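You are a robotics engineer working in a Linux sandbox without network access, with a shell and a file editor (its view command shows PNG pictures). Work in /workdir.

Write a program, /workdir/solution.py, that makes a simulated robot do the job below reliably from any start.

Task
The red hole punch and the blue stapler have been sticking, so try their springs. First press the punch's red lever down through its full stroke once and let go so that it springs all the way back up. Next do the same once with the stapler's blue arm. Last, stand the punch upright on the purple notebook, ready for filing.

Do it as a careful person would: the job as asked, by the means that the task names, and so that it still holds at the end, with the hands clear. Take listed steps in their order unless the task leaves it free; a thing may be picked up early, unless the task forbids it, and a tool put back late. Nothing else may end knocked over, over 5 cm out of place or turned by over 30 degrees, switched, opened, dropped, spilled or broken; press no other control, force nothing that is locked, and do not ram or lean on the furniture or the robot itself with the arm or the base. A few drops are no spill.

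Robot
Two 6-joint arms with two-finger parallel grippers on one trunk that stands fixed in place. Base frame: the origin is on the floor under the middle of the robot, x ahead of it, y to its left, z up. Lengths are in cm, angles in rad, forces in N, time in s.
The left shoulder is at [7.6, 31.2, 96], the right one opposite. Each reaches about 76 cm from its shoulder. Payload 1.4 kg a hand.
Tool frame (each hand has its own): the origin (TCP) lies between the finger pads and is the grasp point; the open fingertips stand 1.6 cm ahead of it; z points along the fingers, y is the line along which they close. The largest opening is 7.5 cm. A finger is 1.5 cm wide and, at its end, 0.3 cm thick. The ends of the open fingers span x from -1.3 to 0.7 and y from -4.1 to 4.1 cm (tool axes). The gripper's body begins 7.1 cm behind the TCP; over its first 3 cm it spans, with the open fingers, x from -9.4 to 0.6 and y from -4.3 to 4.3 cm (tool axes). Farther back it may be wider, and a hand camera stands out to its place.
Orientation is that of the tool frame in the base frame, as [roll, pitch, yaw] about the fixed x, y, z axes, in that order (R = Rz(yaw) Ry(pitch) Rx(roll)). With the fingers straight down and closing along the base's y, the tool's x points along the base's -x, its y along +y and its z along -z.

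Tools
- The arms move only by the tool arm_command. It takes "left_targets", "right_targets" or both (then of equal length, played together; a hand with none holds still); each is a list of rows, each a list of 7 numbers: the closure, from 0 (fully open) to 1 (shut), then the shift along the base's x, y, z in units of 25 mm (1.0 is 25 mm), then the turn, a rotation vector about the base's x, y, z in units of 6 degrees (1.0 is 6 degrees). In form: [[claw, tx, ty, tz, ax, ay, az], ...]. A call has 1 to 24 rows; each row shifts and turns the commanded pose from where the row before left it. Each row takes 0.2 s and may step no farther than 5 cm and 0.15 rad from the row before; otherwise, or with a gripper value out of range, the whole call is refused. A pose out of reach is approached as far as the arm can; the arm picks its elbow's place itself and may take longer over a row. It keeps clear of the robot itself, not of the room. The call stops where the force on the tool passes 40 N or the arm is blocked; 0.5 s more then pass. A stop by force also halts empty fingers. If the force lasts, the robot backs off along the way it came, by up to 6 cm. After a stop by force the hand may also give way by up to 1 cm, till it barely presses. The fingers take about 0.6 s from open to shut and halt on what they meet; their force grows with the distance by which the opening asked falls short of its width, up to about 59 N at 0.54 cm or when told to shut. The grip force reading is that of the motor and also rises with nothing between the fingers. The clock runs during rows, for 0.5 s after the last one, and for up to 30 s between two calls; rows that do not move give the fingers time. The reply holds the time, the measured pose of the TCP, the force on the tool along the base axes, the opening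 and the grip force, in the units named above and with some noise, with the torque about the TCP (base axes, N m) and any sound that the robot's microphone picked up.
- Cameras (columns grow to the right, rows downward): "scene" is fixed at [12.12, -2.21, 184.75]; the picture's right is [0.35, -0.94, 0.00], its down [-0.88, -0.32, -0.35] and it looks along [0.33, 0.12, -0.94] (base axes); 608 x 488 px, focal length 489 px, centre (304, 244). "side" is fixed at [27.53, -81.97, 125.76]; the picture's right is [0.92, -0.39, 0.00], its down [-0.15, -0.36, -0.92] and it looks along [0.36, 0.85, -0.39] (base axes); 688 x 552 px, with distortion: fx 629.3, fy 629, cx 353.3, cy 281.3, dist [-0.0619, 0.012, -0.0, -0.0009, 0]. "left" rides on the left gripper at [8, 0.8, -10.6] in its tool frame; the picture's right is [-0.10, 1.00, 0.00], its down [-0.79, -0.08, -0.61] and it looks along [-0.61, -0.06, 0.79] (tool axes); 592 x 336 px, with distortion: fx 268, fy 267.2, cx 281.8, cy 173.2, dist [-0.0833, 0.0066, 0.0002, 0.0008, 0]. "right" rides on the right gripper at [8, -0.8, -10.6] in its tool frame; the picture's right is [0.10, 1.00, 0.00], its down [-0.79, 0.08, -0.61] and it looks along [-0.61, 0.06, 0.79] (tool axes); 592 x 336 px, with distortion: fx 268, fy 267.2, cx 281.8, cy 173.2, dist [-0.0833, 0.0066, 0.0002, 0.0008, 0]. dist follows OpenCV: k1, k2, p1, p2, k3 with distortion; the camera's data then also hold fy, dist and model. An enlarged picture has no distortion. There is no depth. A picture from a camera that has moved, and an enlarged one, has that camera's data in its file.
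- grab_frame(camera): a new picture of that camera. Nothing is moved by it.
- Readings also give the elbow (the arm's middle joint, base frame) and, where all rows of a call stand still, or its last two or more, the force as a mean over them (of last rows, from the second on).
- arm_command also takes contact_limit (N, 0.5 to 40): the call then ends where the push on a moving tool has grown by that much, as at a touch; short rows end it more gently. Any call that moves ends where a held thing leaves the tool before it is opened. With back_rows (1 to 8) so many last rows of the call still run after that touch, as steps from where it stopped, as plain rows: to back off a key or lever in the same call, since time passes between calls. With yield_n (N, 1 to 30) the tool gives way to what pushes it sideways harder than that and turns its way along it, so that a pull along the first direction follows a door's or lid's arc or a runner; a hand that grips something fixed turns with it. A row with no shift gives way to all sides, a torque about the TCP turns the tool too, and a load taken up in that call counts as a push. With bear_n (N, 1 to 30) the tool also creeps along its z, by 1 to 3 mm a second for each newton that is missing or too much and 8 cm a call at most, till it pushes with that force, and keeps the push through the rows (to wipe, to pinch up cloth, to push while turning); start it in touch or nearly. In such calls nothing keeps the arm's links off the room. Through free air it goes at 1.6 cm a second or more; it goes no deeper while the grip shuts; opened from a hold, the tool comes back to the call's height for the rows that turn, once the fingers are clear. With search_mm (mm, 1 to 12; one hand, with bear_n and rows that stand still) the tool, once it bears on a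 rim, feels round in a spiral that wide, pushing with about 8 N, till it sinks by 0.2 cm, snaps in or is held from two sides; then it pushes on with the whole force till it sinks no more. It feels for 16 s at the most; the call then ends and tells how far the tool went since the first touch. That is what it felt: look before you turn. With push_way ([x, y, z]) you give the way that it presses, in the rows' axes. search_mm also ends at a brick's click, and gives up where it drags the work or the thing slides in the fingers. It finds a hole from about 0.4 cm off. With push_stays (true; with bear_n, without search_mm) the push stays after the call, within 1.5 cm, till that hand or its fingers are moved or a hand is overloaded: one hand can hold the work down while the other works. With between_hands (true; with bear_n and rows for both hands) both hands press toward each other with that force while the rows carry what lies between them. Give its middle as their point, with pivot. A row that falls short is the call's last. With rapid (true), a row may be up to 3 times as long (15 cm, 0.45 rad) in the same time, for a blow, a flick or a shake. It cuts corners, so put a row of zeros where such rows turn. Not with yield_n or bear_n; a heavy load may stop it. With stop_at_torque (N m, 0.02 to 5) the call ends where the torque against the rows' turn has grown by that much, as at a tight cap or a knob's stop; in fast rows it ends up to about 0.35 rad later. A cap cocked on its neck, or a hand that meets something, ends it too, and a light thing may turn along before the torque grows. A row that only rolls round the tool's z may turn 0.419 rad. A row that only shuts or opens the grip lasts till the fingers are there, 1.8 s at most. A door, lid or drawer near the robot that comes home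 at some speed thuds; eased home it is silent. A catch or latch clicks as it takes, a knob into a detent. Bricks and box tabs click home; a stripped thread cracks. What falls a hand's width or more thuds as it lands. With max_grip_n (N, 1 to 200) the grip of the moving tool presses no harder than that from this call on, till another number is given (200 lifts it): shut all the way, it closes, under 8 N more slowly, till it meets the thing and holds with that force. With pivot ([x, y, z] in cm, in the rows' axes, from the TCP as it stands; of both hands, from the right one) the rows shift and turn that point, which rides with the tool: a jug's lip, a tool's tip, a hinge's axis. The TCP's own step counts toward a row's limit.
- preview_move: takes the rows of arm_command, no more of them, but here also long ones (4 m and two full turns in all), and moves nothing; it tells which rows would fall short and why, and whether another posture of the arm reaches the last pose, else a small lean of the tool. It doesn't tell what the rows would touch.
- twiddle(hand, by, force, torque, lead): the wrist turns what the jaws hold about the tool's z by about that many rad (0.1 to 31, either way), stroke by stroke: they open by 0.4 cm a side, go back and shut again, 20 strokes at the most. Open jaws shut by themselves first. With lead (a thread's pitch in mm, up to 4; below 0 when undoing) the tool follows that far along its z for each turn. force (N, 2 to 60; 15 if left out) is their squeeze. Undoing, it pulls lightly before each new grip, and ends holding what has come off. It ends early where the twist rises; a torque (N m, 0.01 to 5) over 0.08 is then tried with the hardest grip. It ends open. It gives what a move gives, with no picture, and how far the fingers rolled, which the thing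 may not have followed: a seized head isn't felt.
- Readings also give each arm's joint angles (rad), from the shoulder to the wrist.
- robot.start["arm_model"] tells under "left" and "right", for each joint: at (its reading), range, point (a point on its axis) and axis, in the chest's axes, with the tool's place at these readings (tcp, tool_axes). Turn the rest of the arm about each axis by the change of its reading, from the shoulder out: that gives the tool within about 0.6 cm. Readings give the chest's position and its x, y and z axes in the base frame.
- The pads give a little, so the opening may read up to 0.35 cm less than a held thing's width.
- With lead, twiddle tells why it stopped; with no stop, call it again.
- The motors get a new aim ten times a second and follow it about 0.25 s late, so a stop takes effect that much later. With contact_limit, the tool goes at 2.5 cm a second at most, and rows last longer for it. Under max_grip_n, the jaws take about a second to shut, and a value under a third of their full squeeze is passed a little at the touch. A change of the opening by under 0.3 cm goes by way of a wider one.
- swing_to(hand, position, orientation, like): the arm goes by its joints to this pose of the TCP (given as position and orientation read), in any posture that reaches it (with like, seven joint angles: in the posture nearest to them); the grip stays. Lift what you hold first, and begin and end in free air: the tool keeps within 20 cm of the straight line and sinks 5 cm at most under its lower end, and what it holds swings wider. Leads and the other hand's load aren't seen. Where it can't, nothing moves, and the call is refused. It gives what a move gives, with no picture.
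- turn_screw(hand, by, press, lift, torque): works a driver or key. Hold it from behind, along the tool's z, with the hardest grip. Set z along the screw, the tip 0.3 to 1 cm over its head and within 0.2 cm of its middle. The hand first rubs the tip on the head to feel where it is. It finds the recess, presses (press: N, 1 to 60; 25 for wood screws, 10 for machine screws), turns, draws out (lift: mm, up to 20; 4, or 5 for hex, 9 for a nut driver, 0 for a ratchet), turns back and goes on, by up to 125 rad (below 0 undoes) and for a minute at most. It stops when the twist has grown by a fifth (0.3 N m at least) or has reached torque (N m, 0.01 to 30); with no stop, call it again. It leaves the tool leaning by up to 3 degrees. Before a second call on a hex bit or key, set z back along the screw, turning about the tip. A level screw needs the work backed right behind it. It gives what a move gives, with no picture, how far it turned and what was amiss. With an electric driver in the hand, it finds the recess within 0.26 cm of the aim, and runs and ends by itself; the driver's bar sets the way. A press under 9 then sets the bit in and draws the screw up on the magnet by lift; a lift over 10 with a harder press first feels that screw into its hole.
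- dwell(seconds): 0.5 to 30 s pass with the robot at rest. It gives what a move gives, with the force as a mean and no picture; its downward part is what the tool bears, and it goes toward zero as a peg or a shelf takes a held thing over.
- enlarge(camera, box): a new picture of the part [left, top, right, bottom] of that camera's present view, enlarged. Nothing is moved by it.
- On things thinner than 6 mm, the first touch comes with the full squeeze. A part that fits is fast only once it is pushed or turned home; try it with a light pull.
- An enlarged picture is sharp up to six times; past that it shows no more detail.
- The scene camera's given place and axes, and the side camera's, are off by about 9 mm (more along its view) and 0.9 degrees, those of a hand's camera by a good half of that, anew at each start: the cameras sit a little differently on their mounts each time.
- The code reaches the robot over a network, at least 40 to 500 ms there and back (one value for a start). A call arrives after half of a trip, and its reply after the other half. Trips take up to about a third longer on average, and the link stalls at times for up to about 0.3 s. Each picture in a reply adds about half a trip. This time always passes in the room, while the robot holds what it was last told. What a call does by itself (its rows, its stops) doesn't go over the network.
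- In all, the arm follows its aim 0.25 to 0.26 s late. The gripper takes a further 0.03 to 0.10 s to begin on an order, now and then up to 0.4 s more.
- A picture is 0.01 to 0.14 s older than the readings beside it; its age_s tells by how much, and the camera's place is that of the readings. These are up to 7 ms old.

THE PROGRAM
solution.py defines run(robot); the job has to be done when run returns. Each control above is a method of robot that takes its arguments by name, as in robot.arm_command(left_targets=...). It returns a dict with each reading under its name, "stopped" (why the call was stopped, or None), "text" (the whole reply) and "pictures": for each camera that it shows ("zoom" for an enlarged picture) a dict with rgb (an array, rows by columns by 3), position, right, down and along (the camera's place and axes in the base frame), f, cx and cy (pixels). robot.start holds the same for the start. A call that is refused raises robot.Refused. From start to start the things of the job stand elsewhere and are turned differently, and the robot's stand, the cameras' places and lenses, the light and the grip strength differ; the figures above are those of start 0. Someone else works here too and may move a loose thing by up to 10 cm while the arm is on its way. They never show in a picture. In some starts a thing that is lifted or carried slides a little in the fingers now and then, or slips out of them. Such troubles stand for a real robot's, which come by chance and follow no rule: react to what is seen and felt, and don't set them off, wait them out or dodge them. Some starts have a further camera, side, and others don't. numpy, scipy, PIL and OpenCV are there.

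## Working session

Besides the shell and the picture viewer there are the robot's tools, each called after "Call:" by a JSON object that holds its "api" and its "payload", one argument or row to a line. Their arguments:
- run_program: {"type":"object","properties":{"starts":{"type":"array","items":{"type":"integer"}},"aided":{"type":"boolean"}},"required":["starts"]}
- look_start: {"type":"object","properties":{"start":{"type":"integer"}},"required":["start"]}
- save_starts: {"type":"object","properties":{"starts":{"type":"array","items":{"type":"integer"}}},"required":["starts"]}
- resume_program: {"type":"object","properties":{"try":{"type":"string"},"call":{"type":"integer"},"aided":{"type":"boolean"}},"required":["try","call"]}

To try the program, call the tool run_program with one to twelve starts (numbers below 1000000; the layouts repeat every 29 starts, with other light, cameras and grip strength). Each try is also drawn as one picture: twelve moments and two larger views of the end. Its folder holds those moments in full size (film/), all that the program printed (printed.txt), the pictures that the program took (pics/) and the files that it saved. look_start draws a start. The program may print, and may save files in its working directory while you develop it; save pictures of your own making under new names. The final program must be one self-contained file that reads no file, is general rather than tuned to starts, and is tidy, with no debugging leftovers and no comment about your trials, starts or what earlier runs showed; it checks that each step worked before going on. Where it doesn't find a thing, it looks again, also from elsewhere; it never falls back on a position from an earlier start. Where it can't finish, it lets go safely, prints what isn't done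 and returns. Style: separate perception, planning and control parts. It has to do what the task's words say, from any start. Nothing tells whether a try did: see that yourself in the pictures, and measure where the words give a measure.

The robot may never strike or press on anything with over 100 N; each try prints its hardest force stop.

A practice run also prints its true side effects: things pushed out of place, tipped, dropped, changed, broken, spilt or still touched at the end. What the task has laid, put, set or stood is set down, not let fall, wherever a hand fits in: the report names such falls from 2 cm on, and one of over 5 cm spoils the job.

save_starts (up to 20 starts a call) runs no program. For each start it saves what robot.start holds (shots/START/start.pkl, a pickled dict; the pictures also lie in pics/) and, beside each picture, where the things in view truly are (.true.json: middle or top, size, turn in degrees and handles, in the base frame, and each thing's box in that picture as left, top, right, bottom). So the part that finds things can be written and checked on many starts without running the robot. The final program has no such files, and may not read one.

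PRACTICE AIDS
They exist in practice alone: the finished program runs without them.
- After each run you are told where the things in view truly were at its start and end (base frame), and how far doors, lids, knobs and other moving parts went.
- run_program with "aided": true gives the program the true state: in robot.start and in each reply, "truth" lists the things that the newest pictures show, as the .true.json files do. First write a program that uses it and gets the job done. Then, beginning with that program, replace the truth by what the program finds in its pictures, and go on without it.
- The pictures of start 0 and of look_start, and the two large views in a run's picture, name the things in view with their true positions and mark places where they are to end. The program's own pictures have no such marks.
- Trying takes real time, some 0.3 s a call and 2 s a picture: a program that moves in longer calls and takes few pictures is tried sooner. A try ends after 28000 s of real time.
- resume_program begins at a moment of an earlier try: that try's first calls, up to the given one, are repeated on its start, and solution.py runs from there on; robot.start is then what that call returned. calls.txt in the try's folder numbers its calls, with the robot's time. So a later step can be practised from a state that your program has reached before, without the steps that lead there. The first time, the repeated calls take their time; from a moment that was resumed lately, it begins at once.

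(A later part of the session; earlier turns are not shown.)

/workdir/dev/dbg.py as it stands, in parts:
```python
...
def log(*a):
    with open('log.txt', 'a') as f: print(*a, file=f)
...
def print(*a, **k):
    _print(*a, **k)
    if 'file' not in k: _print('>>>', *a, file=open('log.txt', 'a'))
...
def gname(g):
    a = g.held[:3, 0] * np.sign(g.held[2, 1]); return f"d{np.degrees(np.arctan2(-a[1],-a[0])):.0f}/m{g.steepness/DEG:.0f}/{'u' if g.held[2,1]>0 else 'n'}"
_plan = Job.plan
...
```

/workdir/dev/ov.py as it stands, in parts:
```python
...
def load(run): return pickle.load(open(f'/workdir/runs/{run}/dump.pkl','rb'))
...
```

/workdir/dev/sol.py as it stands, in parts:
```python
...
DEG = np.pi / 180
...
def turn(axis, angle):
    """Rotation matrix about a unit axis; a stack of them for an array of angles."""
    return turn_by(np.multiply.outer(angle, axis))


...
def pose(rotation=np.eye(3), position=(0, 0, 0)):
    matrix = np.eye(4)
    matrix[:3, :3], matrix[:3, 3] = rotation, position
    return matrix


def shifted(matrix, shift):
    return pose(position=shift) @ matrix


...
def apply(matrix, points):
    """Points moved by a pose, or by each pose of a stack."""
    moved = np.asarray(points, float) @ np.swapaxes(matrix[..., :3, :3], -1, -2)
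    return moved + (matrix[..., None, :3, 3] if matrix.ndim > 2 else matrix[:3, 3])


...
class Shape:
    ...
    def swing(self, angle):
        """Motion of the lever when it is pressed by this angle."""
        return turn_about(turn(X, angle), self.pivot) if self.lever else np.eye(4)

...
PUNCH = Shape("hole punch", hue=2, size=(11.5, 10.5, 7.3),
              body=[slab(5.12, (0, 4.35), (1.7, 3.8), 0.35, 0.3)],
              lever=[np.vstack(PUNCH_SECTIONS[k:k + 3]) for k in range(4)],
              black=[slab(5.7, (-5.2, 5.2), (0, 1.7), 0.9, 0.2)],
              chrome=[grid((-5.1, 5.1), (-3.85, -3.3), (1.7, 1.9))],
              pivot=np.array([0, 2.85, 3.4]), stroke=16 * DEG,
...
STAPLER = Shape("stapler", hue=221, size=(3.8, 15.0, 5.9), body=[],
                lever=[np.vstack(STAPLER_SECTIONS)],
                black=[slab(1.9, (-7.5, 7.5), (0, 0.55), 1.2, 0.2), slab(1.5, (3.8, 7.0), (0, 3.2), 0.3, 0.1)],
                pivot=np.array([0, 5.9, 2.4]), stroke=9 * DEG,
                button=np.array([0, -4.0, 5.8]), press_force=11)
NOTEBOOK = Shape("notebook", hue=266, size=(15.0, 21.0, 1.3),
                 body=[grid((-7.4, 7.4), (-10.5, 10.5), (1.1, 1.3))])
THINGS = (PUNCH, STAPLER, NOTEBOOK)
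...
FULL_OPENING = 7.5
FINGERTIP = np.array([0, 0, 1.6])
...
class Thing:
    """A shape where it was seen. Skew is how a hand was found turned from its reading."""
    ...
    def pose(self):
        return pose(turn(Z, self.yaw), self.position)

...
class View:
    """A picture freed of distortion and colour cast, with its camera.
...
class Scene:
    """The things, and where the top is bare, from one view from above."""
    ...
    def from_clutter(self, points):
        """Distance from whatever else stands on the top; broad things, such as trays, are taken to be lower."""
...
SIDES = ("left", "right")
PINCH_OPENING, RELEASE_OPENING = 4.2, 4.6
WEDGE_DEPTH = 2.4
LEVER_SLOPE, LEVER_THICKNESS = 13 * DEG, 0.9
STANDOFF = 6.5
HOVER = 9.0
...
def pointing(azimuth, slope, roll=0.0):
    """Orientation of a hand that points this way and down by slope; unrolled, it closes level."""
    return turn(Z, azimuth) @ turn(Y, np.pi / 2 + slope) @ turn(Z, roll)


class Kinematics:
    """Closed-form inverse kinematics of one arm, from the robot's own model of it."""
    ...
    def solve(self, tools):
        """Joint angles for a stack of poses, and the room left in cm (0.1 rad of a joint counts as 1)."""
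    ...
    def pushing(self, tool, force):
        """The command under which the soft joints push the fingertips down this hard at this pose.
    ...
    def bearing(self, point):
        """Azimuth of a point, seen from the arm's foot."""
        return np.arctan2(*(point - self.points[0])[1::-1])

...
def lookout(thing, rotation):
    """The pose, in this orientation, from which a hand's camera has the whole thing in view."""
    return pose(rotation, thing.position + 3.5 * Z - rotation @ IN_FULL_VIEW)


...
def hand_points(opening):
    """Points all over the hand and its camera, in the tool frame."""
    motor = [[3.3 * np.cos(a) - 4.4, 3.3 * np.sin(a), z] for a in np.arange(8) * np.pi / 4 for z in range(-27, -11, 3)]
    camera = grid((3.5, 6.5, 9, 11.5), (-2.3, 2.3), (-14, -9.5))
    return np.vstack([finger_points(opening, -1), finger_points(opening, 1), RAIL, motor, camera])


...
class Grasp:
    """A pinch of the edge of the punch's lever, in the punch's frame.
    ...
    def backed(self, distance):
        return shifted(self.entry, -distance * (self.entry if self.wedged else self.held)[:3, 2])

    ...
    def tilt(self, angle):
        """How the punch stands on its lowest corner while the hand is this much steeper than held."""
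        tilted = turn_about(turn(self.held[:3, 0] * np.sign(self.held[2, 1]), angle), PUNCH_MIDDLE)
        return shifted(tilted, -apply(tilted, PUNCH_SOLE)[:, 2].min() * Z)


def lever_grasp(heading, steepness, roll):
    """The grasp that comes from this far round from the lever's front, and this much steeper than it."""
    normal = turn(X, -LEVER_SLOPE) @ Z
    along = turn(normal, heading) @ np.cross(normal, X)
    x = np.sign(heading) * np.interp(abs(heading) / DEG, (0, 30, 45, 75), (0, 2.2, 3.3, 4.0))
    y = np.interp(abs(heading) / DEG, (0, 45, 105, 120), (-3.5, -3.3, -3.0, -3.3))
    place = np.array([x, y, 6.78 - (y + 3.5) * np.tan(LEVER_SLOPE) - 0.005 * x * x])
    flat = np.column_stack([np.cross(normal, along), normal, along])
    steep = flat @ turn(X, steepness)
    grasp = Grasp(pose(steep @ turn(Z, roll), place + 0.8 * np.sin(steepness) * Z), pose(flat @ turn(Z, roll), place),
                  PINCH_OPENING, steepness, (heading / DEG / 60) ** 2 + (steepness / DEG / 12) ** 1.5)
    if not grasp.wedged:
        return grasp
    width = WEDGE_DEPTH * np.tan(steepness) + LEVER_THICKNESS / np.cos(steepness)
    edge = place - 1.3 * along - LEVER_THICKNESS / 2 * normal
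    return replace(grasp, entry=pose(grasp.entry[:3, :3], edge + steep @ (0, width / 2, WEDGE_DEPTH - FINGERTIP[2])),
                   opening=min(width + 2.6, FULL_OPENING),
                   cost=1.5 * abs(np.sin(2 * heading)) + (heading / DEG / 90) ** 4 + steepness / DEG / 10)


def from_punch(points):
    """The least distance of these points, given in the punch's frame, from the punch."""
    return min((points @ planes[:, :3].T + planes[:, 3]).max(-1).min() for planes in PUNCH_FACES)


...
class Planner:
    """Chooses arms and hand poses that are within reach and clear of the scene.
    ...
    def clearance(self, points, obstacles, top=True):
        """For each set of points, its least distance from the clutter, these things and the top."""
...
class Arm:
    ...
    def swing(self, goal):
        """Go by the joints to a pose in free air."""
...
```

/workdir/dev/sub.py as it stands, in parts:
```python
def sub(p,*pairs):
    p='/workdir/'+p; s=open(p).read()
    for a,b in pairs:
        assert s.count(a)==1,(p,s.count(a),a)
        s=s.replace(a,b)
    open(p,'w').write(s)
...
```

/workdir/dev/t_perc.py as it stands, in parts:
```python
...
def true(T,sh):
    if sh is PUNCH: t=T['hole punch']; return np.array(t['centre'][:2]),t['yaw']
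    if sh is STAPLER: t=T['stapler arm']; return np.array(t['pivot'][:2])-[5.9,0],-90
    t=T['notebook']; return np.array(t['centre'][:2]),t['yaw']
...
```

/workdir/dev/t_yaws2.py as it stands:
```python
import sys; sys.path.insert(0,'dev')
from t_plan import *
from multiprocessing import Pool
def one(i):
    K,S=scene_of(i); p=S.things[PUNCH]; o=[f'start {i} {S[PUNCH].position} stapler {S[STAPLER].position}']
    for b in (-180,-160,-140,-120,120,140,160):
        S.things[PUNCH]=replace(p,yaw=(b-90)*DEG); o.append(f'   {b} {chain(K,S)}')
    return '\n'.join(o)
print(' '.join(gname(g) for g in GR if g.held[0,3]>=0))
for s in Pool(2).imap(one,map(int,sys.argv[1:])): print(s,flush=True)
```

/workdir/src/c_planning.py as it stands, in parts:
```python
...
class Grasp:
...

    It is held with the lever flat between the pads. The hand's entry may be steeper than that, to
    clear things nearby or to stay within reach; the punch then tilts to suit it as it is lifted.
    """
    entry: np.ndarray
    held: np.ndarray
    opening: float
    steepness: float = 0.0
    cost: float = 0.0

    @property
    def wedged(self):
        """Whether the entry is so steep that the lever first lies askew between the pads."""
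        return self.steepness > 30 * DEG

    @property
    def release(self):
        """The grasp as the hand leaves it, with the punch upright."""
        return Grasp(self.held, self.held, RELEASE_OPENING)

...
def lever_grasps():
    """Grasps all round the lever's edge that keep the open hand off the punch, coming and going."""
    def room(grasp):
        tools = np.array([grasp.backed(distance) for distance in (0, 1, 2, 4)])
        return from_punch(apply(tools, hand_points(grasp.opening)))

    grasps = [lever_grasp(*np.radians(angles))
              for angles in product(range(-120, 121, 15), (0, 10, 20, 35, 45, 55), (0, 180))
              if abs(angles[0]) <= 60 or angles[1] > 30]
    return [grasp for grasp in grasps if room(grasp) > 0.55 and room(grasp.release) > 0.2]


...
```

```bash
cd /workdir && cp -r src dev/src_v5 && cat > /tmp/e.py <<'E'
import sys; sys.path.insert(0,'dev')
from sub import *
between('src/c_planning.py','def lever_grasp(heading','def from_punch','''def lever_grasp(heading, steepness, roll, depth):
    """The grasp from this far round from the lever's front, this much steeper than it, and this deep over its edge."""
    normal = turn(X, -LEVER_SLOPE) @ Z
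    along = turn(normal, heading) @ np.cross(normal, X)
    x = np.sign(heading) * np.interp(abs(heading) / DEG, (0, 30, 45, 75, 120), (0, 2.85, 4.2, 5.3, 5.1))
    y = np.interp(abs(heading) / DEG, (0, 45, 75, 105, 120), (-4.8, -4.2, -3.45, -2.7, -2.7))
    rim = np.array([x, y, 6.78 - (y + 3.5) * np.tan(LEVER_SLOPE) - 0.003 * x * x])
    place = rim + depth * along
    flat = np.column_stack([np.cross(normal, along), normal, along])
    steep = flat @ turn(X, steepness)
    shallow = 2 * (max(GRASP_DEPTHS) - depth)
    grasp = Grasp(pose(steep @ turn(Z, roll), place + 0.8 * np.sin(steepness) * Z), pose(flat @ turn(Z, roll), place),
                  PINCH_OPENING, steepness, shallow + (heading / DEG / 60) ** 2 + (steepness / DEG / 12) ** 1.5)
    if not grasp.wedged:
        return grasp
    reach = depth + FINGERTIP[2] - 0.5
    width = reach * np.tan(steepness) + LEVER_THICKNESS / np.cos(steepness)
    between = rim - LEVER_THICKNESS / 2 * normal + steep @ (0, width / 2, reach - FINGERTIP[2])
    return replace(grasp, entry=pose(grasp.entry[:3, :3], between), opening=min(width + 2.6, FULL_OPENING),
                   cost=shallow + 1.5 * abs(np.sin(2 * heading)) + (heading / DEG / 90) ** 4 + steepness / DEG / 10)


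''')
sub('src/c_planning.py',('WEDGE_DEPTH = 2.4\n','GRASP_DEPTHS = (2.4, 1.85, 1.3)\n'))
E
python3 /tmp/e.py && sh dev/build.sh dev/dbg.py && cat > dev/t_room.py <<'E'
import sys; sys.path.insert(0,'dev')
from sol import *
def room(g):
    return from_punch(apply(np.array([g.backed(d) for d in (0,1,2,4)]),hand_points(g.opening)))
for h in range(0,121,15):
    for s in (0,10,20,35,45,55):
        if h>60 and s<30: continue
        o=[]
        for r in (0,180):
            for d in (2.9,)+GRASP_DEPTHS:
                g=lever_grasp(*np.radians((h,s,r)),d); a,b=room(g),room(g.release); o.append(f"{a:4.1f}/{b:4.1f}{'*' if a>.55 and b>.2 else ' '}")
            o.append('|')
        print(f'{h:3d} {s:2d}',*o)
E
python3 dev/t_room.py
```

```text
  0  0  0.2/ 0.2   0.7/ 0.7*  1.2/ 1.3*  1.6/ 1.7* |  0.2/ 0.2   0.7/ 0.7*  1.2/ 1.3*  1.6/ 1.7* |
  0 10  0.6/ 0.2*  1.1/ 0.7*  1.1/ 1.3*  1.3/ 1.7* |  0.6/ 0.2*  1.1/ 0.7*  1.1/ 1.3*  1.3/ 1.7* |
  0 20  0.6/ 0.2*  0.6/ 0.7*  1.0/ 1.3*  1.0/ 1.7* |  0.6/ 0.2*  0.6/ 0.7*  1.0/ 1.3*  1.0/ 1.7* |
  0 35  0.9/ 0.2*  1.1/ 0.7*  1.3/ 1.3*  1.1/ 1.7* |  0.9/ 0.2*  1.1/ 0.7*  1.3/ 1.3*  1.1/ 1.7* |
  0 45  0.8/ 0.2*  1.1/ 0.7*  1.2/ 1.3*  1.1/ 1.7* |  0.8/ 0.2*  1.1/ 0.7*  1.2/ 1.3*  1.1/ 1.7* |
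  0 55  0.2/ 0.2   0.5/ 0.7   0.9/ 1.3*  1.1/ 1.7* |  0.2/ 0.2   0.5/ 0.7   0.9/ 1.3*  1.1/ 1.7* |
 15  0 -0.0/ 0.0   0.4/ 0.5   0.9/ 1.0*  1.5/ 1.5* | -0.0/ 0.0   0.4/ 0.5   0.9/ 1.0*  1.5/ 1.5* |
 15 10  0.4/ 0.0   0.9/ 0.5*  1.0/ 1.0*  1.1/ 1.5* |  0.4/ 0.0   0.9/ 0.5*  1.1/ 1.0*  1.1/ 1.5* |
 15 20  0.1/ 0.0   0.6/ 0.5*  0.6/ 1.0*  0.6/ 1.5* |  0.6/ 0.0   0.6/ 0.5*  0.7/ 1.0*  1.0/ 1.5* |
 15 35  0.6/ 0.0   0.8/ 0.5*  0.7/ 1.0*  0.8/ 1.5* |  0.8/ 0.0   0.9/ 0.5*  0.9/ 1.0*  1.0/ 1.5* |
 15 45  0.5/ 0.0   0.8/ 0.5*  0.6/ 1.0*  0.8/ 1.5* |  0.7/ 0.0   0.9/ 0.5*  0.9/ 1.0*  0.9/ 1.5* |
 15 55 -0.2/ 0.0   0.1/ 0.5   0.2/ 1.0   0.7/ 1.5* | -0.0/ 0.0   0.2/ 0.5   0.6/ 1.0*  0.9/ 1.5* |
 30  0  0.0/ 0.1   0.5/ 0.5   0.9/ 1.0*  1.4/ 1.4* |  0.0/ 0.1   0.5/ 0.5   0.9/ 1.0*  1.4/ 1.4* |
 30 10  0.4/ 0.1   0.8/ 0.5*  0.9/ 1.0*  1.2/ 1.4* |  0.4/ 0.1   0.8/ 0.5*  1.1/ 1.0*  1.2/ 1.4* |
 30 20  0.2/ 0.1   0.4/ 0.5   0.6/ 1.0*  0.6/ 1.4* |  0.3/ 0.1   0.6/ 0.5*  0.6/ 1.0*  0.7/ 1.4* |
 30 35  0.5/ 0.1   0.5/ 0.5   0.7/ 1.0*  0.5/ 1.4  |  0.7/ 0.1   0.8/ 0.5*  0.7/ 1.0*  0.7/ 1.4* |
 30 45  0.3/ 0.1   0.4/ 0.5   0.5/ 1.0   0.4/ 1.4  |  0.5/ 0.1   0.6/ 0.5*  0.6/ 1.0*  0.7/ 1.4* |
 30 55 -0.2/ 0.1  -0.1/ 0.5   0.1/ 1.0   0.2/ 1.4  | -0.3/ 0.1  -0.1/ 0.5   0.2/ 1.0   0.6/ 1.4* |
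 45  0  0.4/ 0.4   0.7/ 0.8*  1.1/ 1.2*  1.5/ 1.5* |  0.4/ 0.4   0.7/ 0.8*  1.1/ 1.2*  1.5/ 1.5* |
 45 10  0.7/ 0.4*  1.0/ 0.8*  1.1/ 1.2*  1.2/ 1.5* |  0.7/ 0.4*  1.0/ 0.8*  1.2/ 1.2*  1.2/ 1.5* |
 45 20  0.5/ 0.4   0.6/ 0.8*  0.7/ 1.2*  0.8/ 1.5* |  0.3/ 0.4   0.6/ 0.8*  0.6/ 1.2*  0.8/ 1.5* |
 45 35  0.8/ 0.4*  0.8/ 0.8*  0.8/ 1.2*  0.7/ 1.5* |  0.8/ 0.4*  0.8/ 0.8*  0.8/ 1.2*  0.7/ 1.5* |
 45 45  0.6/ 0.4*  0.7/ 0.8*  0.7/ 1.2*  0.6/ 1.5* |  0.6/ 0.4*  0.7/ 0.8*  0.7/ 1.2*  0.7/ 1.5* |
 45 55 -0.2/ 0.4  -0.1/ 0.8   0.2/ 1.2   0.6/ 1.5* | -0.2/ 0.4  -0.1/ 0.8   0.3/ 1.2   0.6/ 1.5* |
 60  0  0.4/ 0.5   0.7/ 0.7*  1.0/ 1.0*  1.2/ 1.3* |  0.8/ 0.9*  1.1/ 1.1*  1.3/ 1.4*  1.5/ 1.6* |
 60 10  0.6/ 0.5*  0.8/ 0.7*  1.1/ 1.0*  1.2/ 1.3* |  1.0/ 0.9*  1.0/ 1.1*  1.2/ 1.4*  1.2/ 1.6* |
 60 20  0.4/ 0.5   0.6/ 0.7*  0.6/ 1.0*  0.9/ 1.3* |  0.6/ 0.9*  0.6/ 1.1*  0.6/ 1.4*  0.9/ 1.6* |
 60 35  0.7/ 0.5*  0.9/ 0.7*  0.9/ 1.0*  0.7/ 1.3* |  0.7/ 0.9*  0.9/ 1.1*  0.9/ 1.4*  0.8/ 1.6* |
 60 45  0.6/ 0.5*  0.7/ 0.7*  0.7/ 1.0*  0.8/ 1.3* |  0.6/ 0.9*  0.7/ 1.1*  0.8/ 1.4*  0.8/ 1.6* |
 60 55 -0.2/ 0.5   0.1/ 0.7   0.4/ 1.0   0.8/ 1.3* | -0.2/ 0.9   0.1/ 1.1   0.4/ 1.4   0.7/ 1.6* |
 75 35  0.7/ 0.3*  1.0/ 0.5*  0.9/ 0.6*  1.1/ 1.1* |  0.7/ 0.9*  1.0/ 1.3*  1.0/ 1.4*  1.1/ 1.6* |
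 75 45  0.6/ 0.3*  0.8/ 0.5*  0.9/ 0.6*  0.9/ 1.1* |  0.6/ 0.9*  0.8/ 1.3*  0.9/ 1.4*  0.9/ 1.6* |
 75 55  0.2/ 0.3   0.4/ 0.5   0.6/ 0.6*  0.8/ 1.1* |  0.2/ 0.9   0.4/ 1.3   0.6/ 1.4*  0.8/ 1.6* |
 90 35  0.4/-0.0   0.6/ 0.1   1.0/ 0.4*  0.9/ 0.4* |  0.8/ 0.8*  1.0/ 1.0*  1.0/ 1.3*  1.0/ 1.3* |
 90 45  0.5/-0.0   0.8/ 0.1   0.9/ 0.4*  0.9/ 0.4* |  0.6/ 0.8*  0.8/ 1.0*  0.9/ 1.3*  0.9/ 1.3* |
 90 55  0.0/-0.0   0.3/ 0.1   0.6/ 0.4*  0.7/ 0.4* |  0.2/ 0.8   0.3/ 1.0   0.6/ 1.3*  0.7/ 1.3* |
105 35  0.0/-0.7   0.1/-0.4   0.2/-0.4   0.7/-0.1  |  0.8/ 0.7*  0.9/ 0.7*  0.8/ 1.1*  1.0/ 1.2* |
105 45  0.1/-0.7   0.2/-0.4   0.3/-0.4   0.7/-0.1  |  0.6/ 0.7*  0.8/ 0.7*  0.8/ 1.1*  0.9/ 1.2* |
105 55 -0.2/-0.7  -0.2/-0.4   0.1/-0.4   0.5/-0.1  |  0.0/ 0.7   0.2/ 0.7   0.5/ 1.1   0.7/ 1.2* |
120 35 -0.4/-0.8  -0.4/-0.8   0.0/-0.7  -0.2/-0.8  |  0.7/ 0.5*  0.8/ 0.6*  0.7/ 0.8*  0.7/ 1.1* |
120 45 -0.4/-0.8  -0.1/-0.8  -0.1/-0.7  -0.1/-0.8  |  0.5/ 0.5   0.6/ 0.6*  0.6/ 0.8*  0.7/ 1.1* |
120 55 -0.2/-0.8  -0.2/-0.8  -0.2/-0.7  -0.1/-0.8  | -0.2/ 0.5  -0.0/ 0.6   0.3/ 0.8   0.7/ 1.1* |
```

```bash
cd /workdir && sed -i 's/^GRASP_DEPTHS = .*/GRASP_DEPTHS = (2.2, 1.75, 1.3)/' src/c_planning.py && cat > /tmp/e.py <<'E'
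import sys; sys.path.insert(0,'dev')
from sub import *
sub('src/c_planning.py',('''    grasps = [lever_grasp(*np.radians(angles))
              for angles in product(range(-120, 121, 15), (0, 10, 20, 35, 45, 55), (0, 180))
              if abs(angles[0]) <= 60 or angles[1] > 30]
''','''    grasps = [lever_grasp(*np.radians(angles), depth)
              for *angles, depth in product(range(-120, 121, 15), (0, 10, 20, 35, 45, 55), (0, 180), GRASP_DEPTHS)
              if abs(angles[0]) <= 60 or angles[1] > 30]
'''))
for f in ('dev/t_plan.py','dev/dbg.py'):
    sub(f,("/{'u' if g.held[2,1]>0 else 'n'}\"","/{'u' if g.held[2,1]>0 else 'n'}{g.depth}\""))
sub('src/c_planning.py',('''    cost: float = 0.0

    @property
    def wedged''','''    depth: float = 0.0
    cost: float = 0.0

    @property
    def wedged'''),('PINCH_OPENING, steepness, shallow +','PINCH_OPENING, steepness, depth, shallow +'))
sub('dev/t_plan.py',("print(len(GR),' '.join(gname(g) for g in GR if g.held[0,3]>=0))","print(len(GR))"))
sub('dev/t_yaws2.py',("print(' '.join(gname(g) for g in GR if g.held[0,3]>=0))\n",""))
E
python3 /tmp/e.py && sh dev/build.sh dev/dbg.py && time python3 dev/t_plan.py
```

```text
376
1 l60/-30 l65/0 [62.6 21.5] b99: l d-75/m45/u1.75 ->NB b40 h16 0.9s 4.6s
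2 l55/35 l55/0 [66.7 22.7] b-133: l d105/m55/n1.3 ->NB b-120 h16 0.6s 2.8s
3 l75/0 l65/0 [53.4 26.9] b-58: l d44/m10/n2.2 ->NB b-90 h16 1.1s 6.2s
4 l65/0 l65/0 [56.1 25.2] b99: r d-44/m10/n2.2 ->NB b10 h16 1.0s 5.0s
5 l60/0 l50/40 [61.5 31.5] b-63: l d59/m10/n2.2 ->NB b-100 h16 0.7s 6.0s
6 l70/0 l60/0 [52.  19.6] b87: r d-29/m10/n2.2 ->NB b0 h16 1.0s 5.2s
7 l60/30 l60/-30 [69.2 24.6] b-25: l d44/m0/n2.2 ->[61.2 16.6] b-15 h13 | r d29/m0/n2.2 ->NB b-20 h16 0.8s 10.3s
8 l60/0 l65/0 [63.4 27.3] b28: l d-15/m0/u2.2 ->NB b-20 h16 0.8s 5.1s
9 l65/0 l60/0 [60.9 27. ] b31: l d-29/m10/u2.2 ->NB b0 h16 1.1s 6.4s
10 l55/-35 l60/0 [66.7 17.7] b83: r d-59/m10/n1.3 ->NB b30 h16 0.8s 4.4s
11 l70/0 l55/0 [59.  24.9] b-19: l d0/m0/n2.2 ->NB b-20 h16 0.9s 4.9s
12 l75/0 l65/0 [51.4 24.4] b-102: l d90/m35/n2.2 ->NB b-120 h16 1.2s 5.0s
13 l75/0 l65/0 [54.3 20.7] b18: r d0/m0/n2.2 ->NB b-20 h16 0.8s 5.5s
14 l65/0 l65/0 [58.4 28.5] b66: l d-44/m0/u2.2 ->NB b10 h16 1.1s 5.2s
real	2m26.510s
user	2m21.500s
sys	0m0.902s
```

```bash
cd /workdir && cat runs/027_start89/log.txt | cut -c1-220 | head -40; ls runs/027_start89 runs/027_start89/pics | head -40
```

```text
  1 l swing -> [ 22.08  52.14 100.05] F [1.6 1.5 0.7] w 7.5 sl75 P[66.7, 22.7, 81.9] y137 t0 -0.0 -0.0 
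  2 r [0.   0.   8.04] -> [ 39.49 -29.91  95.99] F [-0.4  0.2 -2.2] w 7.5 sl89 P[66.7, 22.7, 81.9] y137 t0 -0.0 -0.0 
  3 r swing -> [ 22.09 -52.15  99.96] F [1.3 2.5 0.1] w 7.5 sl75 P[66.7, 22.7, 81.9] y137 t0 -0.0 -0.0 
SURVEY 5 hole punch [68.13 22.23 79.99] y138 m0.99; stapler [65.63  9.57 80.01] y-90 m0.96; notebook [ 67.3  -23.15  80.02] y89 m0.99; off [0. 0. 0.] front [-0.01 53.6 ]
PLAN left slope 50 y_z -0.64
  6 l swing -> [58.15 18.77 94.79] F [-4.9  1.1  0.1] w 7.5 sl50 P[66.7, 22.7, 81.9] y137 t0 -0.0 -0.0 
FIT 7 hole punch [67.17 23.16 79.43] yaw 136.6 ang -0.0 skew [-0.2  -1.3   0.08] m 0.99 c 52 mount [-0.07 -0.65  0.95] d [-0.96  0.93 -0.55] ERR [ 0.47  0.46 -0.57] -0.4
  8 l [0. 0. 0.] -> [58.24 18.8  94.75] F [-5.9  0.5 -1. ] w 0.0 sl50 P[66.7, 22.7, 81.9] y137 t0 -0.0 -0.0 
  9 l [ 9.76  6.41 -3.66] -> [68.18 25.43 91.35] F [-13.6   0.   -1.9] w 0.0 sl50 P[66.7, 22.7, 81.9] y137 t0 -0.0 -0.0 
FIT 10 hole punch [66.84 22.46 79.41] yaw 136.5 ang -0.0 skew [-1.72  0.14  0.31] m 0.99 c 7 mount [-0.07 -0.65  0.95] d [-0.34 -0.7  -0.02] ERR [ 0.14 -0.24 -0.59] -0.5
  11 l [-0.35 -0.66 -0.2 ] -> [67.94 25.09 90.84] F [1.  0.6 0.4] w 0.0 sl51 P[66.7, 22.7, 81.9] y137 t0 -0.0 -0.0 
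  12 l [-0.17 -0.42 -0.8 ] -> [67.89 24.54 90.38] F [3.8 0.5 1.3] w 0.0 sl51 P[66.7, 22.7, 81.9] y137 t0 -0.0 -0.0 
  13 l [-0.14 -0.03 -0.8 ] -> [67.69 24.45 89.64] F [2.  0.5 1.7] w 0.0 sl51 P[66.7, 22.7, 81.9] y137 t0 -0.0 -0.0 
  14 l [ 0.    0.03 -0.8 ] -> [67.73 24.49 89.25] F [0.3 0.1 2.2] w 0.0 sl50 P[66.7, 22.7, 81.9] y137 t0 -0.0 -0.0 
  15 l [-0.03  0.   -0.8 ] -> [67.62 24.43 88.38] F [-1.5  0.7  1.8] w 0.0 sl51 P[70.3, 27.7, 81.9] y137 t0 -0.0 -0.0 
FIT 16 hole punch [67.12 22.04 79.09] yaw 140.8 ang -0.0 skew [-2.31  0.9  -0.84] m 0.46 c 272 mount [-0.07 -0.65  0.95] d [ 0.28 -0.42 -0.33] ERR [-3.28 -5.76 -0.91] 3.8
  17 l [0.42 0.89 5.06] -> [67.84 24.91 91.16] F [-0.9 -0.3 -3.1] w 0.0 sl51 P[70.4, 27.8, 81.9] y137 t0 -0.0 -0.0 
>>> Trying again: the hole punch is not to be seen where it was
  18 l [0.   0.   5.34] -> [67.95 24.92 96.74] F [-1.4 -0.1 -2.2] w 0.0 sl51 P[70.4, 27.8, 81.9] y137 t0 -0.0 -0.0 
  19 l swing -> [22.15 52.28 99.99] F [ 0.7 -1.1 -0.4] w 0.0 sl75 P[70.4, 27.8, 81.9] y137 t0 -0.0 -0.0 
  20 l [0. 0. 0.] -> [22.12 52.19 99.95] F [2.  2.1 1.8] w 7.48 sl75 P[70.4, 27.8, 81.9] y137 t0 -0.0 -0.0 
SURVEY 22 hole punch [70.84 28.32 79.99] y138 m0.99; stapler [64.66 10.5  80.01] y-90 m0.96; notebook [ 66.35 -22.21  80.02] y89 m0.99; off [-0.96  0.93  0.  ] front [-0.01 53.62]
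>>> Trying again: cannot reach the hole punch
SURVEY 24 hole punch [70.84 28.32 79.99] y138 m0.99; stapler [64.67 10.49 80.01] y-90 m0.96; notebook [ 66.35 -22.21  80.02] y89 m0.99; off [-0.96  0.93  0.  ] front [-0.01 53.62]
>>> Trying again: cannot reach the hole punch
SURVEY 26 hole punch [70.84 28.32 79.99] y138 m0.99; stapler [64.67 10.49 80.01] y-90 m0.96; notebook [ 66.35 -22.21  80.02] y89 m0.99; off [-0.96  0.93  0.  ] front [-0.01 53.62]
>>> Trying again: cannot reach the hole punch
SURVEY 28 hole punch [70.84 28.32 79.99] y138 m0.99; stapler [64.66 10.5  80.01] y-90 m0.96; notebook [ 66.35 -22.22  80.02] y89 m0.99; off [-0.96  0.93  0.  ] front [-0.01 53.62]
>>> Trying again: cannot reach the hole punch
SURVEY 30 hole punch [70.84 28.32 79.99] y138 m0.99; stapler [64.66 10.49 80.01] y-90 m0.96; notebook [ 66.34 -22.21  80.02] y89 m0.99; off [-0.96  0.93  0.  ] front [-0.01 53.62]
>>> Not done (cannot reach the hole punch): press the punch's lever; press the stapler's arm; stand the punch on the notebook
runs/027_start89:
calls.txt
dump.pkl
film
film.png
log.txt
pics
printed.txt
solution.py

runs/027_start89/pics:
000_left.json
000_left.png
000_right.json
000_right.png
000_scene.json
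000_scene.png
000_side.json
000_side.png
004_scene.json
004_scene.png
005_zoom.json
005_zoom.png
008_left.json
008_left.png
011_left.json
011_left.png
018_left.json
018_left.png
024_scene.json
024_scene.png
025_zoom.json
025_zoom.png
026_scene.json
026_scene.png
027_zoom.json
027_zoom.png
028_scene.json
028_scene.png
029_zoom.json
```

View /workdir/runs/027_start89/pics/024_scene.png

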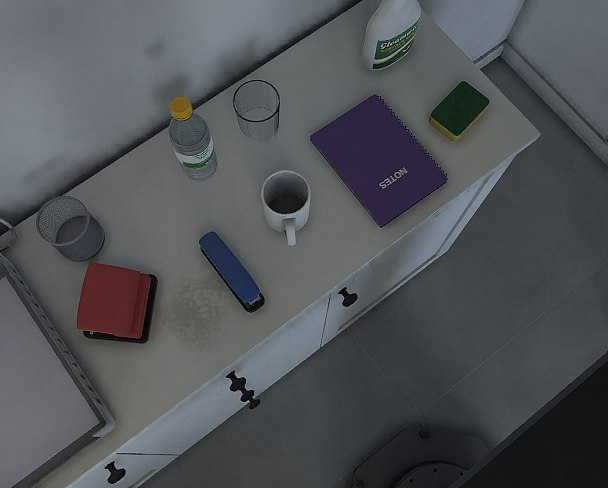

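```bash
cd /workdir && cat > dev/t_case.py <<'E'
import sys; sys.path.insert(0,'dev')
from t_plan import *
def case(run,k):
    D=pickle.load(open(f'runs/{run}/dump.pkl','rb')); pic,th,T=D['scenes'][k]
    S=Scene(View(pic),[Thing({s.name:s for s in THINGS}[n],p,y) for n,p,y in th])
    if 'hole punch' in T: S.offset=np.r_[np.array(T['hole punch']['centre'][:2])-S.things[PUNCH].position[:2],0]
    return {sd:Kinematics(D['start'],sd) for sd in SIDES},S
if __name__=='__main__':
    K,S=case('027_start89',1); P=Planner(K,GR,S,lambda:0); th=S[PUNCH]; print(th.position)
    hand=hand_points(0); hand=hand[hand[:,2]<-4]; bottom=apply(th.pose@PUNCH.swing(PUNCH.stroke),PUNCH.button); k=K['left']
    for slope in range(70,20,-5):
        for roll in (0,45,90,-45,-90,180):
            R=pointing(k.bearing(bottom),slope*DEG,roll*DEG); low=pose(R,bottom-R@FINGERTIP); T=np.array([low,shifted(low,HOVER*Z),lookout(th,R)])
            room=k.solve(T)[1]; pts=apply(T,hand)
            if room.min()>0: print(slope,roll,room,'clut',S.from_clutter(pts).min(-1),'things',P.clearance(pts,THINGS),'push',k.solve(k.pushing(low,22)[None])[1])
E
python3 dev/t_case.py
```

```text
[70.4 27.8 80. ]
45 90 [3.9 1.8 5.4] clut [3.9 9.4 7.8] things [0.6 9.4 7.8] push [4.7]
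45 -90 [4.  1.8 4.5] clut [0.4 9.4 7.8] things [0.4 9.4 7.8] push [4.7]
40 0 [ 2.5  0.1 11.9] clut [2.8 5.  7.6] things [1.4 5.  6.9] push [3.3]
40 45 [ 3.4  1.1 11.9] clut [0.  6.4 7. ] things [0.  6.4 6.5] push [4.2]
40 90 [5.4 3.7 5.4] clut [3.1 8.9 6.4] things [0.1 8.9 6.4] push [5.7]
40 -45 [ 3.4  1.2 11.8] clut [2.  9.  7.9] things [0.2 6.6 6.7] push [4.2]
40 -90 [5.4 3.7 4.5] clut [0.  8.9 6.9] things [0.  8.9 6.6] push [5.7]
35 0 [ 4.5  2.2 10.4] clut [2.2 4.4 7.4] things [0.9 4.3 6.7] push [5.3]
35 45 [ 5.2  3.2 10.4] clut [0.  5.1 5.6] things [-0.3  5.1  5.6] push [6.1]
35 90 [5.4 5.4 5.4] clut [2.2 8.2 5.9] things [-0.5  8.2  5.9] push [5.7]
35 -45 [ 5.3  3.2 10.4] clut [1.6 8.5 7.3] things [-0.3  5.5  7. ] push [6.1]
35 -90 [5.4 5.4 4.5] clut [0.  8.2 6.6] things [-0.5  8.2  6.6] push [5.7]
30 0 [6.2 4.2 9.2] clut [2.  4.4 7.1] things [0.4 4.  6.3] push [7.1]
30 45 [6.9 5.1 9.2] clut [0.  3.8 5.8] things [-0.9  3.8  5.8] push [7.7]
30 90 [5.3 5.3 5.3] clut [1.3 7.3 5.7] things [-1.1  7.3  5.7] push [5.7]
30 -45 [6.9 5.1 9.2] clut [1.6 7.9 6.3] things [-0.2  5.4  6.3] push [7.7]
30 -90 [5.3 5.3 4.5] clut [0.  7.3 6.3] things [-1.1  7.3  6.3] push [5.7]
25 0 [7.8 6.1 8.2] clut [2.  4.4 7.6] things [-0.5  3.4  6.8] push [8.6]
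25 45 [8.3 6.8 8.2] clut [0.  2.5 6.2] things [-1.4  2.5  6.2] push [9.]
25 90 [5.3 5.3 5.3] clut [0.3 6.5 6. ] things [-1.6  6.5  6. ] push [5.6]
25 -45 [8.3 6.8 8.2] clut [1.4 7.2 5.9] things [-0.1  4.4  5.9] push [9.]
25 -90 [5.3 5.3 4.6] clut [0.  6.5 6.8] things [-1.3  6.5  6.6] push [5.6]
```

```bash
cd /workdir && cat > dev/t_why3.py <<'E'
import sys; sys.path.insert(0,'dev')
from t_case import *
def why(K,S,GR,n=8):
    P=Planner(K,GR,S,lambda:0); start=S[PUNCH].pose; o=[]
    for sd,g in product(SIDES,GR):
        T=np.array([start@g.entry,start@g.backed(STANDOFF),start@g.hover]); ang,room=K[sd].solve(T)
        if room.min()<-4: continue
        pts=apply(T,hand_points(g.opening)); cl=P.clearance(pts,(STAPLER,NOTEBOOK)); clc=S.from_clutter(pts)
        k=np.unravel_index(clc.argmin(),clc.shape)
        raised=shifted(start@g.tilt(g.steepness)@g.held,Z)
        o.append((min(room.min(),cl.min()),sd,gname(g),room,cl,hand_points(g.opening)[k[1]],pts[k],K[sd].solve(raised[None])[1]))
    for r in sorted(o,key=lambda r:-r[0])[:n]: print('  ',*r[1:])
if __name__=='__main__':
    K,S=case('027_start89',1); why(K,S,GR,12)
    print(K['left'].limits, K['left'].points)
    import matplotlib; 
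E
python3 dev/t_why3.py 2>&1 | head -40; python3 - <<'E'
import json
T=json.load(open('/workdir/shots/2/pics/000_scene.true.json'))['things']
for t in T: print({k:v for k,v in t.items() if k!='box'})
E
```

```text
   left d90/m35/n2.2 [1.6 4.3 4.5] [0.  0.  3.7] [-5.8  5.9 -7.1] [67.3 42.5 87.1] [0.1]
   left d90/m35/n1.75 [1.9 4.6 4.7] [0.  0.  3.9] [-5.8  5.7 -7.1] [67.  42.7 87.4] [0.3]
   left d90/m35/n1.3 [2.1 4.7 4.8] [0.  0.2 4.2] [-2.5  5.6 -7.1] [64.6 40.5 86.9] [0.5]
   left d90/m45/n1.3 [0.1 2.3 2. ] [0.  0.6 5.3] [ 0.7  6.  -7.1] [62.4 37.8 87.4] [-2.2]
   left d105/m35/n2.2 [ 5.6  9.8 10.2] [0.  0.  3.3] [-9.   5.9 -7.1] [66.3 44.4 87.3] [3.9]
   left d105/m35/n1.75 [ 6.  10.1 10.1] [0.  0.  3.5] [-5.8  5.7 -7.1] [64.5 41.7 86.8] [4.2]
   left d105/m35/n1.3 [ 6.4 10.3 10.1] [0.  0.1 3.7] [-5.8  5.6 -7.1] [64.2 41.8 87. ] [4.5]
   left d105/m45/n2.2 [3.1 6.6 6.9] [0.  0.4 4.3] [-2.5  6.5 -7.1] [63.3 38.5 87. ] [1.]
   left d105/m45/n1.75 [3.5 6.9 7.2] [0.  0.7 4.6] [-2.5  6.3 -7.1] [63.  38.6 87.3] [1.2]
   left d105/m45/n1.3 [3.9 7.2 7.5] [0.  0.9 4.8] [-2.5  6.  -5.9] [63.6 38.4 86.8] [1.4]
   left d105/m55/n1.75 [0.3 2.8 2.5] [0.  1.6 5.8] [-1.9  6.1 -4.6] [65.  36.9 87. ] [-2.3]
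   left d105/m55/n1.3 [0.7 3.2 2.8] [0.  1.6 5.9] [-1.9  6.1 -4.6] [64.5 37.1 87.2] [-2.1]
[[-2.6  3. ]
 [-1.5  2.1]
 [ 0.   3.1]
 [-1.5  1.5]
 [ 0.   3.1]
 [-2.1  2.1]] [[  6.   30.   91.9]
 [  7.5  31.3  96. ]
 [  9.3  32.8 122.3]
 [ 28.4  48.6 127.1]
 [ 31.4  51.2 119.8]
 [ 28.4  48.7 116.2]]
Traceback (most recent call last):
  File "/workdir/dev/t_why3.py", line 16, in <module>
    import matplotlib;
    ^^^^^^^^^^^^^^^^^
ModuleNotFoundError: No module named 'matplotlib'
{'name': 'hole punch lever', 'centre': [67.4, 23.5, 85.8], 'handles': [[69.2, 25.4, 87.2]], 'moves': 'turns', 'axis': [-0.73, 0.68, 0.0], 'pivot': [64.7, 20.6, 83.4], 'now': -0.0, 'shut_open': [0.0, 16.0]}
{'name': 'stapler arm', 'centre': [64.1, 10.0, 84.1], 'handles': [[60.0, 10.0, 85.6]], 'moves': 'turns', 'axis': [0.0, -1.0, 0.0], 'pivot': [69.9, 10.0, 82.4], 'now': -0.0, 'shut_open': [0.0, 9.0]}
{'name': 'hole punch', 'centre': [66.7, 22.7, 81.9], 'size': [11.5, 10.5, 3.8], 'yaw': 137.0, 'tilt': 0, 'foot_top_z': [80.0, 83.8]}
{'name': 'notebook', 'centre': [65.5, -23.1, 80.6], 'size': [15.5, 21.0, 1.3], 'yaw': 89.0, 'tilt': 0, 'foot_top_z': [80.0, 81.3]}
{'name': 'sponge', 'centre': [63.7, -40.0, 81.6], 'corners': [[65.9, -35.1, 80.3], [60.0, -36.1, 80.3], [61.5, -44.9, 81.7], [67.4, -43.9, 80.3]], 'top_z': 83.2}
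{'name': 'mug', 'centre': [65.7, -3.0, 84.7], 'size': [11.6, 7.8, 9.5], 'yaw': 150.0, 'tilt': 0, 'foot_top_z': [80.0, 89.5], 'handles': [[61.1, -0.3, 85.5]]}
{'name': 'spray bottle', 'centre': [81.7, -38.0, 93.5], 'size': [11.1, 5.8, 27.0], 'yaw': -90.0, 'tilt': 0, 'foot_top_z': [80.0, 107.0]}
{'name': 'spray bottle trigger', 'centre': [81.7, -34.3, 102.5], 'handles': [[81.7, -33.6, 102.0]], 'moves': 'turns', 'axis': [-1.0, 0.0, 0.0], 'pivot': [81.7, -34.7, 104.8], 'now': -0.0, 'shut_open': [0.0, 20.0]}
```

```bash
cd /workdir && cat > dev/t_moved.py <<'E'
import sys,re,glob
import numpy as np
tot=0
for d in sorted(glob.glob('runs/0[012]*')):
    try: L=open(d+'/log.txt').read().splitlines()
    except: continue
    if not any(l.startswith('SURVEY') for l in L): continue
    prev=None; out=[]; tot+=1
    for l in L:
        m=re.match(r'\s+(\d+) [lr] .* w (\S+) .*P\[(\S+), (\S+), (\S+)\] y(\S+) t(\d+)',l)
        if m:
            cur=np.array([float(m[k]) for k in (3,4,5,6,7)])
            if prev is not None and cur[2]<82 and prev[2]<82 and np.hypot(*(cur-prev)[:2])>2 and abs(cur[3]-prev[3])<3: out.append(f"#{m[1]} {prev[:2]} d{(cur-prev)[:2].round(1)}")
            prev=cur
    if out: print(d[5:],*out)
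print(tot)
E
python3 dev/t_moved.py
```

```text
027_start89 #15 [66.7 22.7] d[3.6 5. ]
027_start95 #11 [63.4 27.3] d[-4.5 -4. ]
50
```

```bash
cd /workdir && cat > dev/t_moved.py <<'E'
import sys,re,glob
import numpy as np
tot=0
for d in sorted(glob.glob('runs/0[0-9][0-9]*')):
    try: L=open(d+'/log.txt').read().splitlines()
    except: continue
    if not any(l.startswith('SURVEY') for l in L): continue
    prev=None; out=[]; tot+=1
    for l in L:
        m=re.match(r'\s+(\d+) [lr] .* w (\S+) .*P\[(\S+), (\S+), (\S+)\] y(\S+) t(\d+)',l)
        if m:
            cur=np.array([float(m[k]) for k in (3,4,5,6,7)])
            if prev is not None and cur[2]<82.3 and prev[2]<82.3 and np.hypot(*(cur-prev)[:2])>0.9: out.append(f"#{m[1]} {prev[:2]} d{(cur-prev)[:2].round(1)} yaw{cur[3]-prev[3]:.0f}")
            prev=cur
    if out: print(d[5:],*out)
print(tot)
E
python3 dev/t_moved.py; python3 dev/sum.py 025 027 | cut -c1-330
```

```text
012_start12 #77 [53.7 24.4] d[ 9.6 -0.3] yaw11
013_start2 #12 [66.7 22.7] d[-6.3  2.3] yaw-6 #13 [60.4 25. ] d[-1.   0.3] yaw-1 #152 [57.5 20. ] d[-1.3 -1. ] yaw-348
015_start0 #11 [56.6 20.1] d[-0.1  3. ] yaw3
015_start7 #14 [69.2 24.6] d[-2.7 -6.6] yaw-8 #15 [66.5 18. ] d[-0.5 -1.2] yaw-2
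022_start1 #14 [62.6 21.5] d[ 6.  -2.1] yaw-5
022_start3 #12 [53.4 26.9] d[ 0.9 -5.7] yaw-5
023_start10 #68 [65.  13.4] d[1.  0.4] yaw-8
026_start69 #23 [ 18.3 -18.4] d[ 1.9 -1.9] yaw-13
027_start89 #15 [66.7 22.7] d[3.6 5. ] yaw0
027_start95 #11 [63.4 27.3] d[-4.5 -4. ] yaw-2 #12 [58.9 23.3] d[-1.4 -1.3] yaw-2
50
025_start33 left s70 0.00 | P16.0@17.1N/19.0#22 | left s65 0.00 | S9.0@6.6N/11.2#45 | right d-44/m10/n final [ 58.69 -21.39 81.32] yaw -70 h 16.3 | tilt13#69 | BLOCK#70 | >>> Done.
025_start34 left s60 0.00 | P16.0@15.8N/19.1#23 | left s55 0.00 | S9.0@5.9N/11.0#47 | left d59/m10/n final [ 61.86 -16.6 81.33] yaw 170 h 16.3 | tilt16#71 | >>> Done.
025_start35 left s70 0.00 | P16.0@17.0N/17.6#22 | left s60 0.00 | S9.0@6.0N/10.6#44 | right d-29/m10/n final [ 59.73 -25.12 81.33] yaw -90 h 16.4 | tilt13#69 | tilt12#73 | >>> Done.
025_start37 left s60 0.00 | >>> Trying again: the fingers came off the hole punch | left s60 0.00 | P16.0@17.0N/17.2#43 | left s65 0.00 | S9.0@6.9N/12.9#67 | left d-15/m0/u final [ 55.99 -20.83 81.26] yaw -110 h 16.3 | >>> Done.
025_start38 left s65 0.00 | P16.0@15.0N/17.5#23 | left s60 0.00 | S9.0@6.2N/12.6#48 | left d-15/m0/u final [ 59.5 -19.33 81.33] yaw -100 h 16.4 | >>> Done.
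025_start40 left s65 0.00 | P16.0@13.4N/17.1#22 | left s55 0.00 | S9.0@5.7N/10.5#46 | left d0/m0/n final [ 63.2 -20.88 81.28] yaw -130 h 16.4 | >>> Done.
025_start42 left s75 0.00 | P16.0@12.0N/18.4#21 | left s65 0.00 | S9.0@6.1N/11.5#45 | right d0/m0/n final [ 59.32 -18.74 81.28] yaw -120 h 16.4 | >>> Done.
025_start43 left s65 0.00 | P16.0@16.9N/16.9#23 | left s65 0.00 | S9.0@5.6N/11.7#44 | left d-44/m10/u final [ 57.19 -19.63 81.27] yaw -80 h 16.2 | tilt16#69 | >>> Done.
027_start87 left s70 0.00 | >>> Trying again: the hole punch is not to be seen where it was | left s70 0.00 | >>> Trying again: the hole punch is not to be seen where it was | left s65 0.00 | P16.0@13.4N/19.1#31 | left s60 0.00 | S9.0@6.9N/11.2#55 | right d44/m0/n final [ 64.75 -26.96 81.29] yaw -150 h 16.3 | >>> Done.
027_start88 left s55 0.00 | P16.0@16.1N/16.2#24 | left s65 0.00 | S9.0@5.3N/10.8#48 | left d-90/m45/u final [ 61. -20.74 81.3 ] yaw -40 h 16.2 | tilt47#72 | >>> Done.
027_start89 left s50 -0.64 | >>> Trying again: the hole punch is not to be seen where it was | >>> Trying again: cannot reach the hole punch | >>> Trying again: cannot reach the hole punch | >>> Trying again: cannot reach the hole punch | >>> Trying again: cannot reach the hole punch | >>> Not done (cannot reach the hole punch):
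027_start90 left s75 0.00 | P16.0@17.1N/17.7#23 | left s65 0.00 | S9.0@6.5N/12.4#45 | left d44/m10/n final [ 57.14 -20.14 81.27] yaw -140 h 16.3 | tilt16#69 | tilt12#73 | >>> Done.
027_start91 left s65 0.00 | P16.0@17.5N/17.5#23 | left s65 0.00 | S9.0@6.4N/9.5#45 | right d-44/m10/n final [ 58.27 -20.83 81.29] yaw -60 h 16.3 | tilt14#72 | >>> Done.
027_start92 left s60 0.00 | P16.0@17.2N/17.2#23 | left s60 0.00 | S9.0@7.6N/12.6#46 | left d59/m10/n final [ 61.55 -15.53 81.27] yaw 180 h 16.2 | tilt16#71 | >>> Done.
027_start94 left s50 0.00 | >>> Trying again: the fingers came off the hole punch | left s55 0.57 | >>> Trying again: the fingers came off the hole punch | left s50 0.00 | >>> Trying again: the fingers came off the hole punch | left s55 0.57 | >>> Trying again: the fingers came off the hole punch | left s50 0.00 | >>> Trying aga
027_start95 left s60 0.00 | >>> Trying again: the hole punch is not to be seen where it was | left s65 0.00 | P16.0@13.5N/17.8#37 | left s65 0.00 | S9.0@6.4N/11.4#61 | right d0/m0/n final [ 56.08 -21.35 81.28] yaw -120 h 16.4 | >>> Done.
027_start97 left s55 -0.57 | P16.0@14.7N/17.9#23 | left s60 0.00 | S9.0@5.9N/11.1#47 | left d-90/m35/u final [ 59.77 -24.39 81.33] yaw -40 h 16.2 | tilt37#71 | >>> Done.
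027_start99 left s75 0.00 | P16.0@15.2N/17.6#22 | left s65 0.00 | S9.0@4.9N/11.6#46 | left d75/m35/n final [ 58.87 -21.52 81.28] yaw 160 h 16.2 | >>> Trying again: the left arm stopped: stopped in row 6 (left hand): the held thing left the tool; the comman | >>> Not done (cannot find the hole punch): stand the punch on the noteb
027_start100 left s75 0.00 | P16.0@15.2N/18.6#22 | left s65 0.00 | S9.0@5.3N/13.1#45 | right d0/m0/n final [ 58.68 -19.82 81.34] yaw -120 h 16.4 | >>> Done.
027_start101 left s65 0.00 | P16.0@14.2N/17.3#22 | left s65 0.00 | S9.0@3.8N/11.6#47 | left d-44/m0/u final [ 57.61 -21. 81.32] yaw -80 h 16.3 | >>> Done.
```

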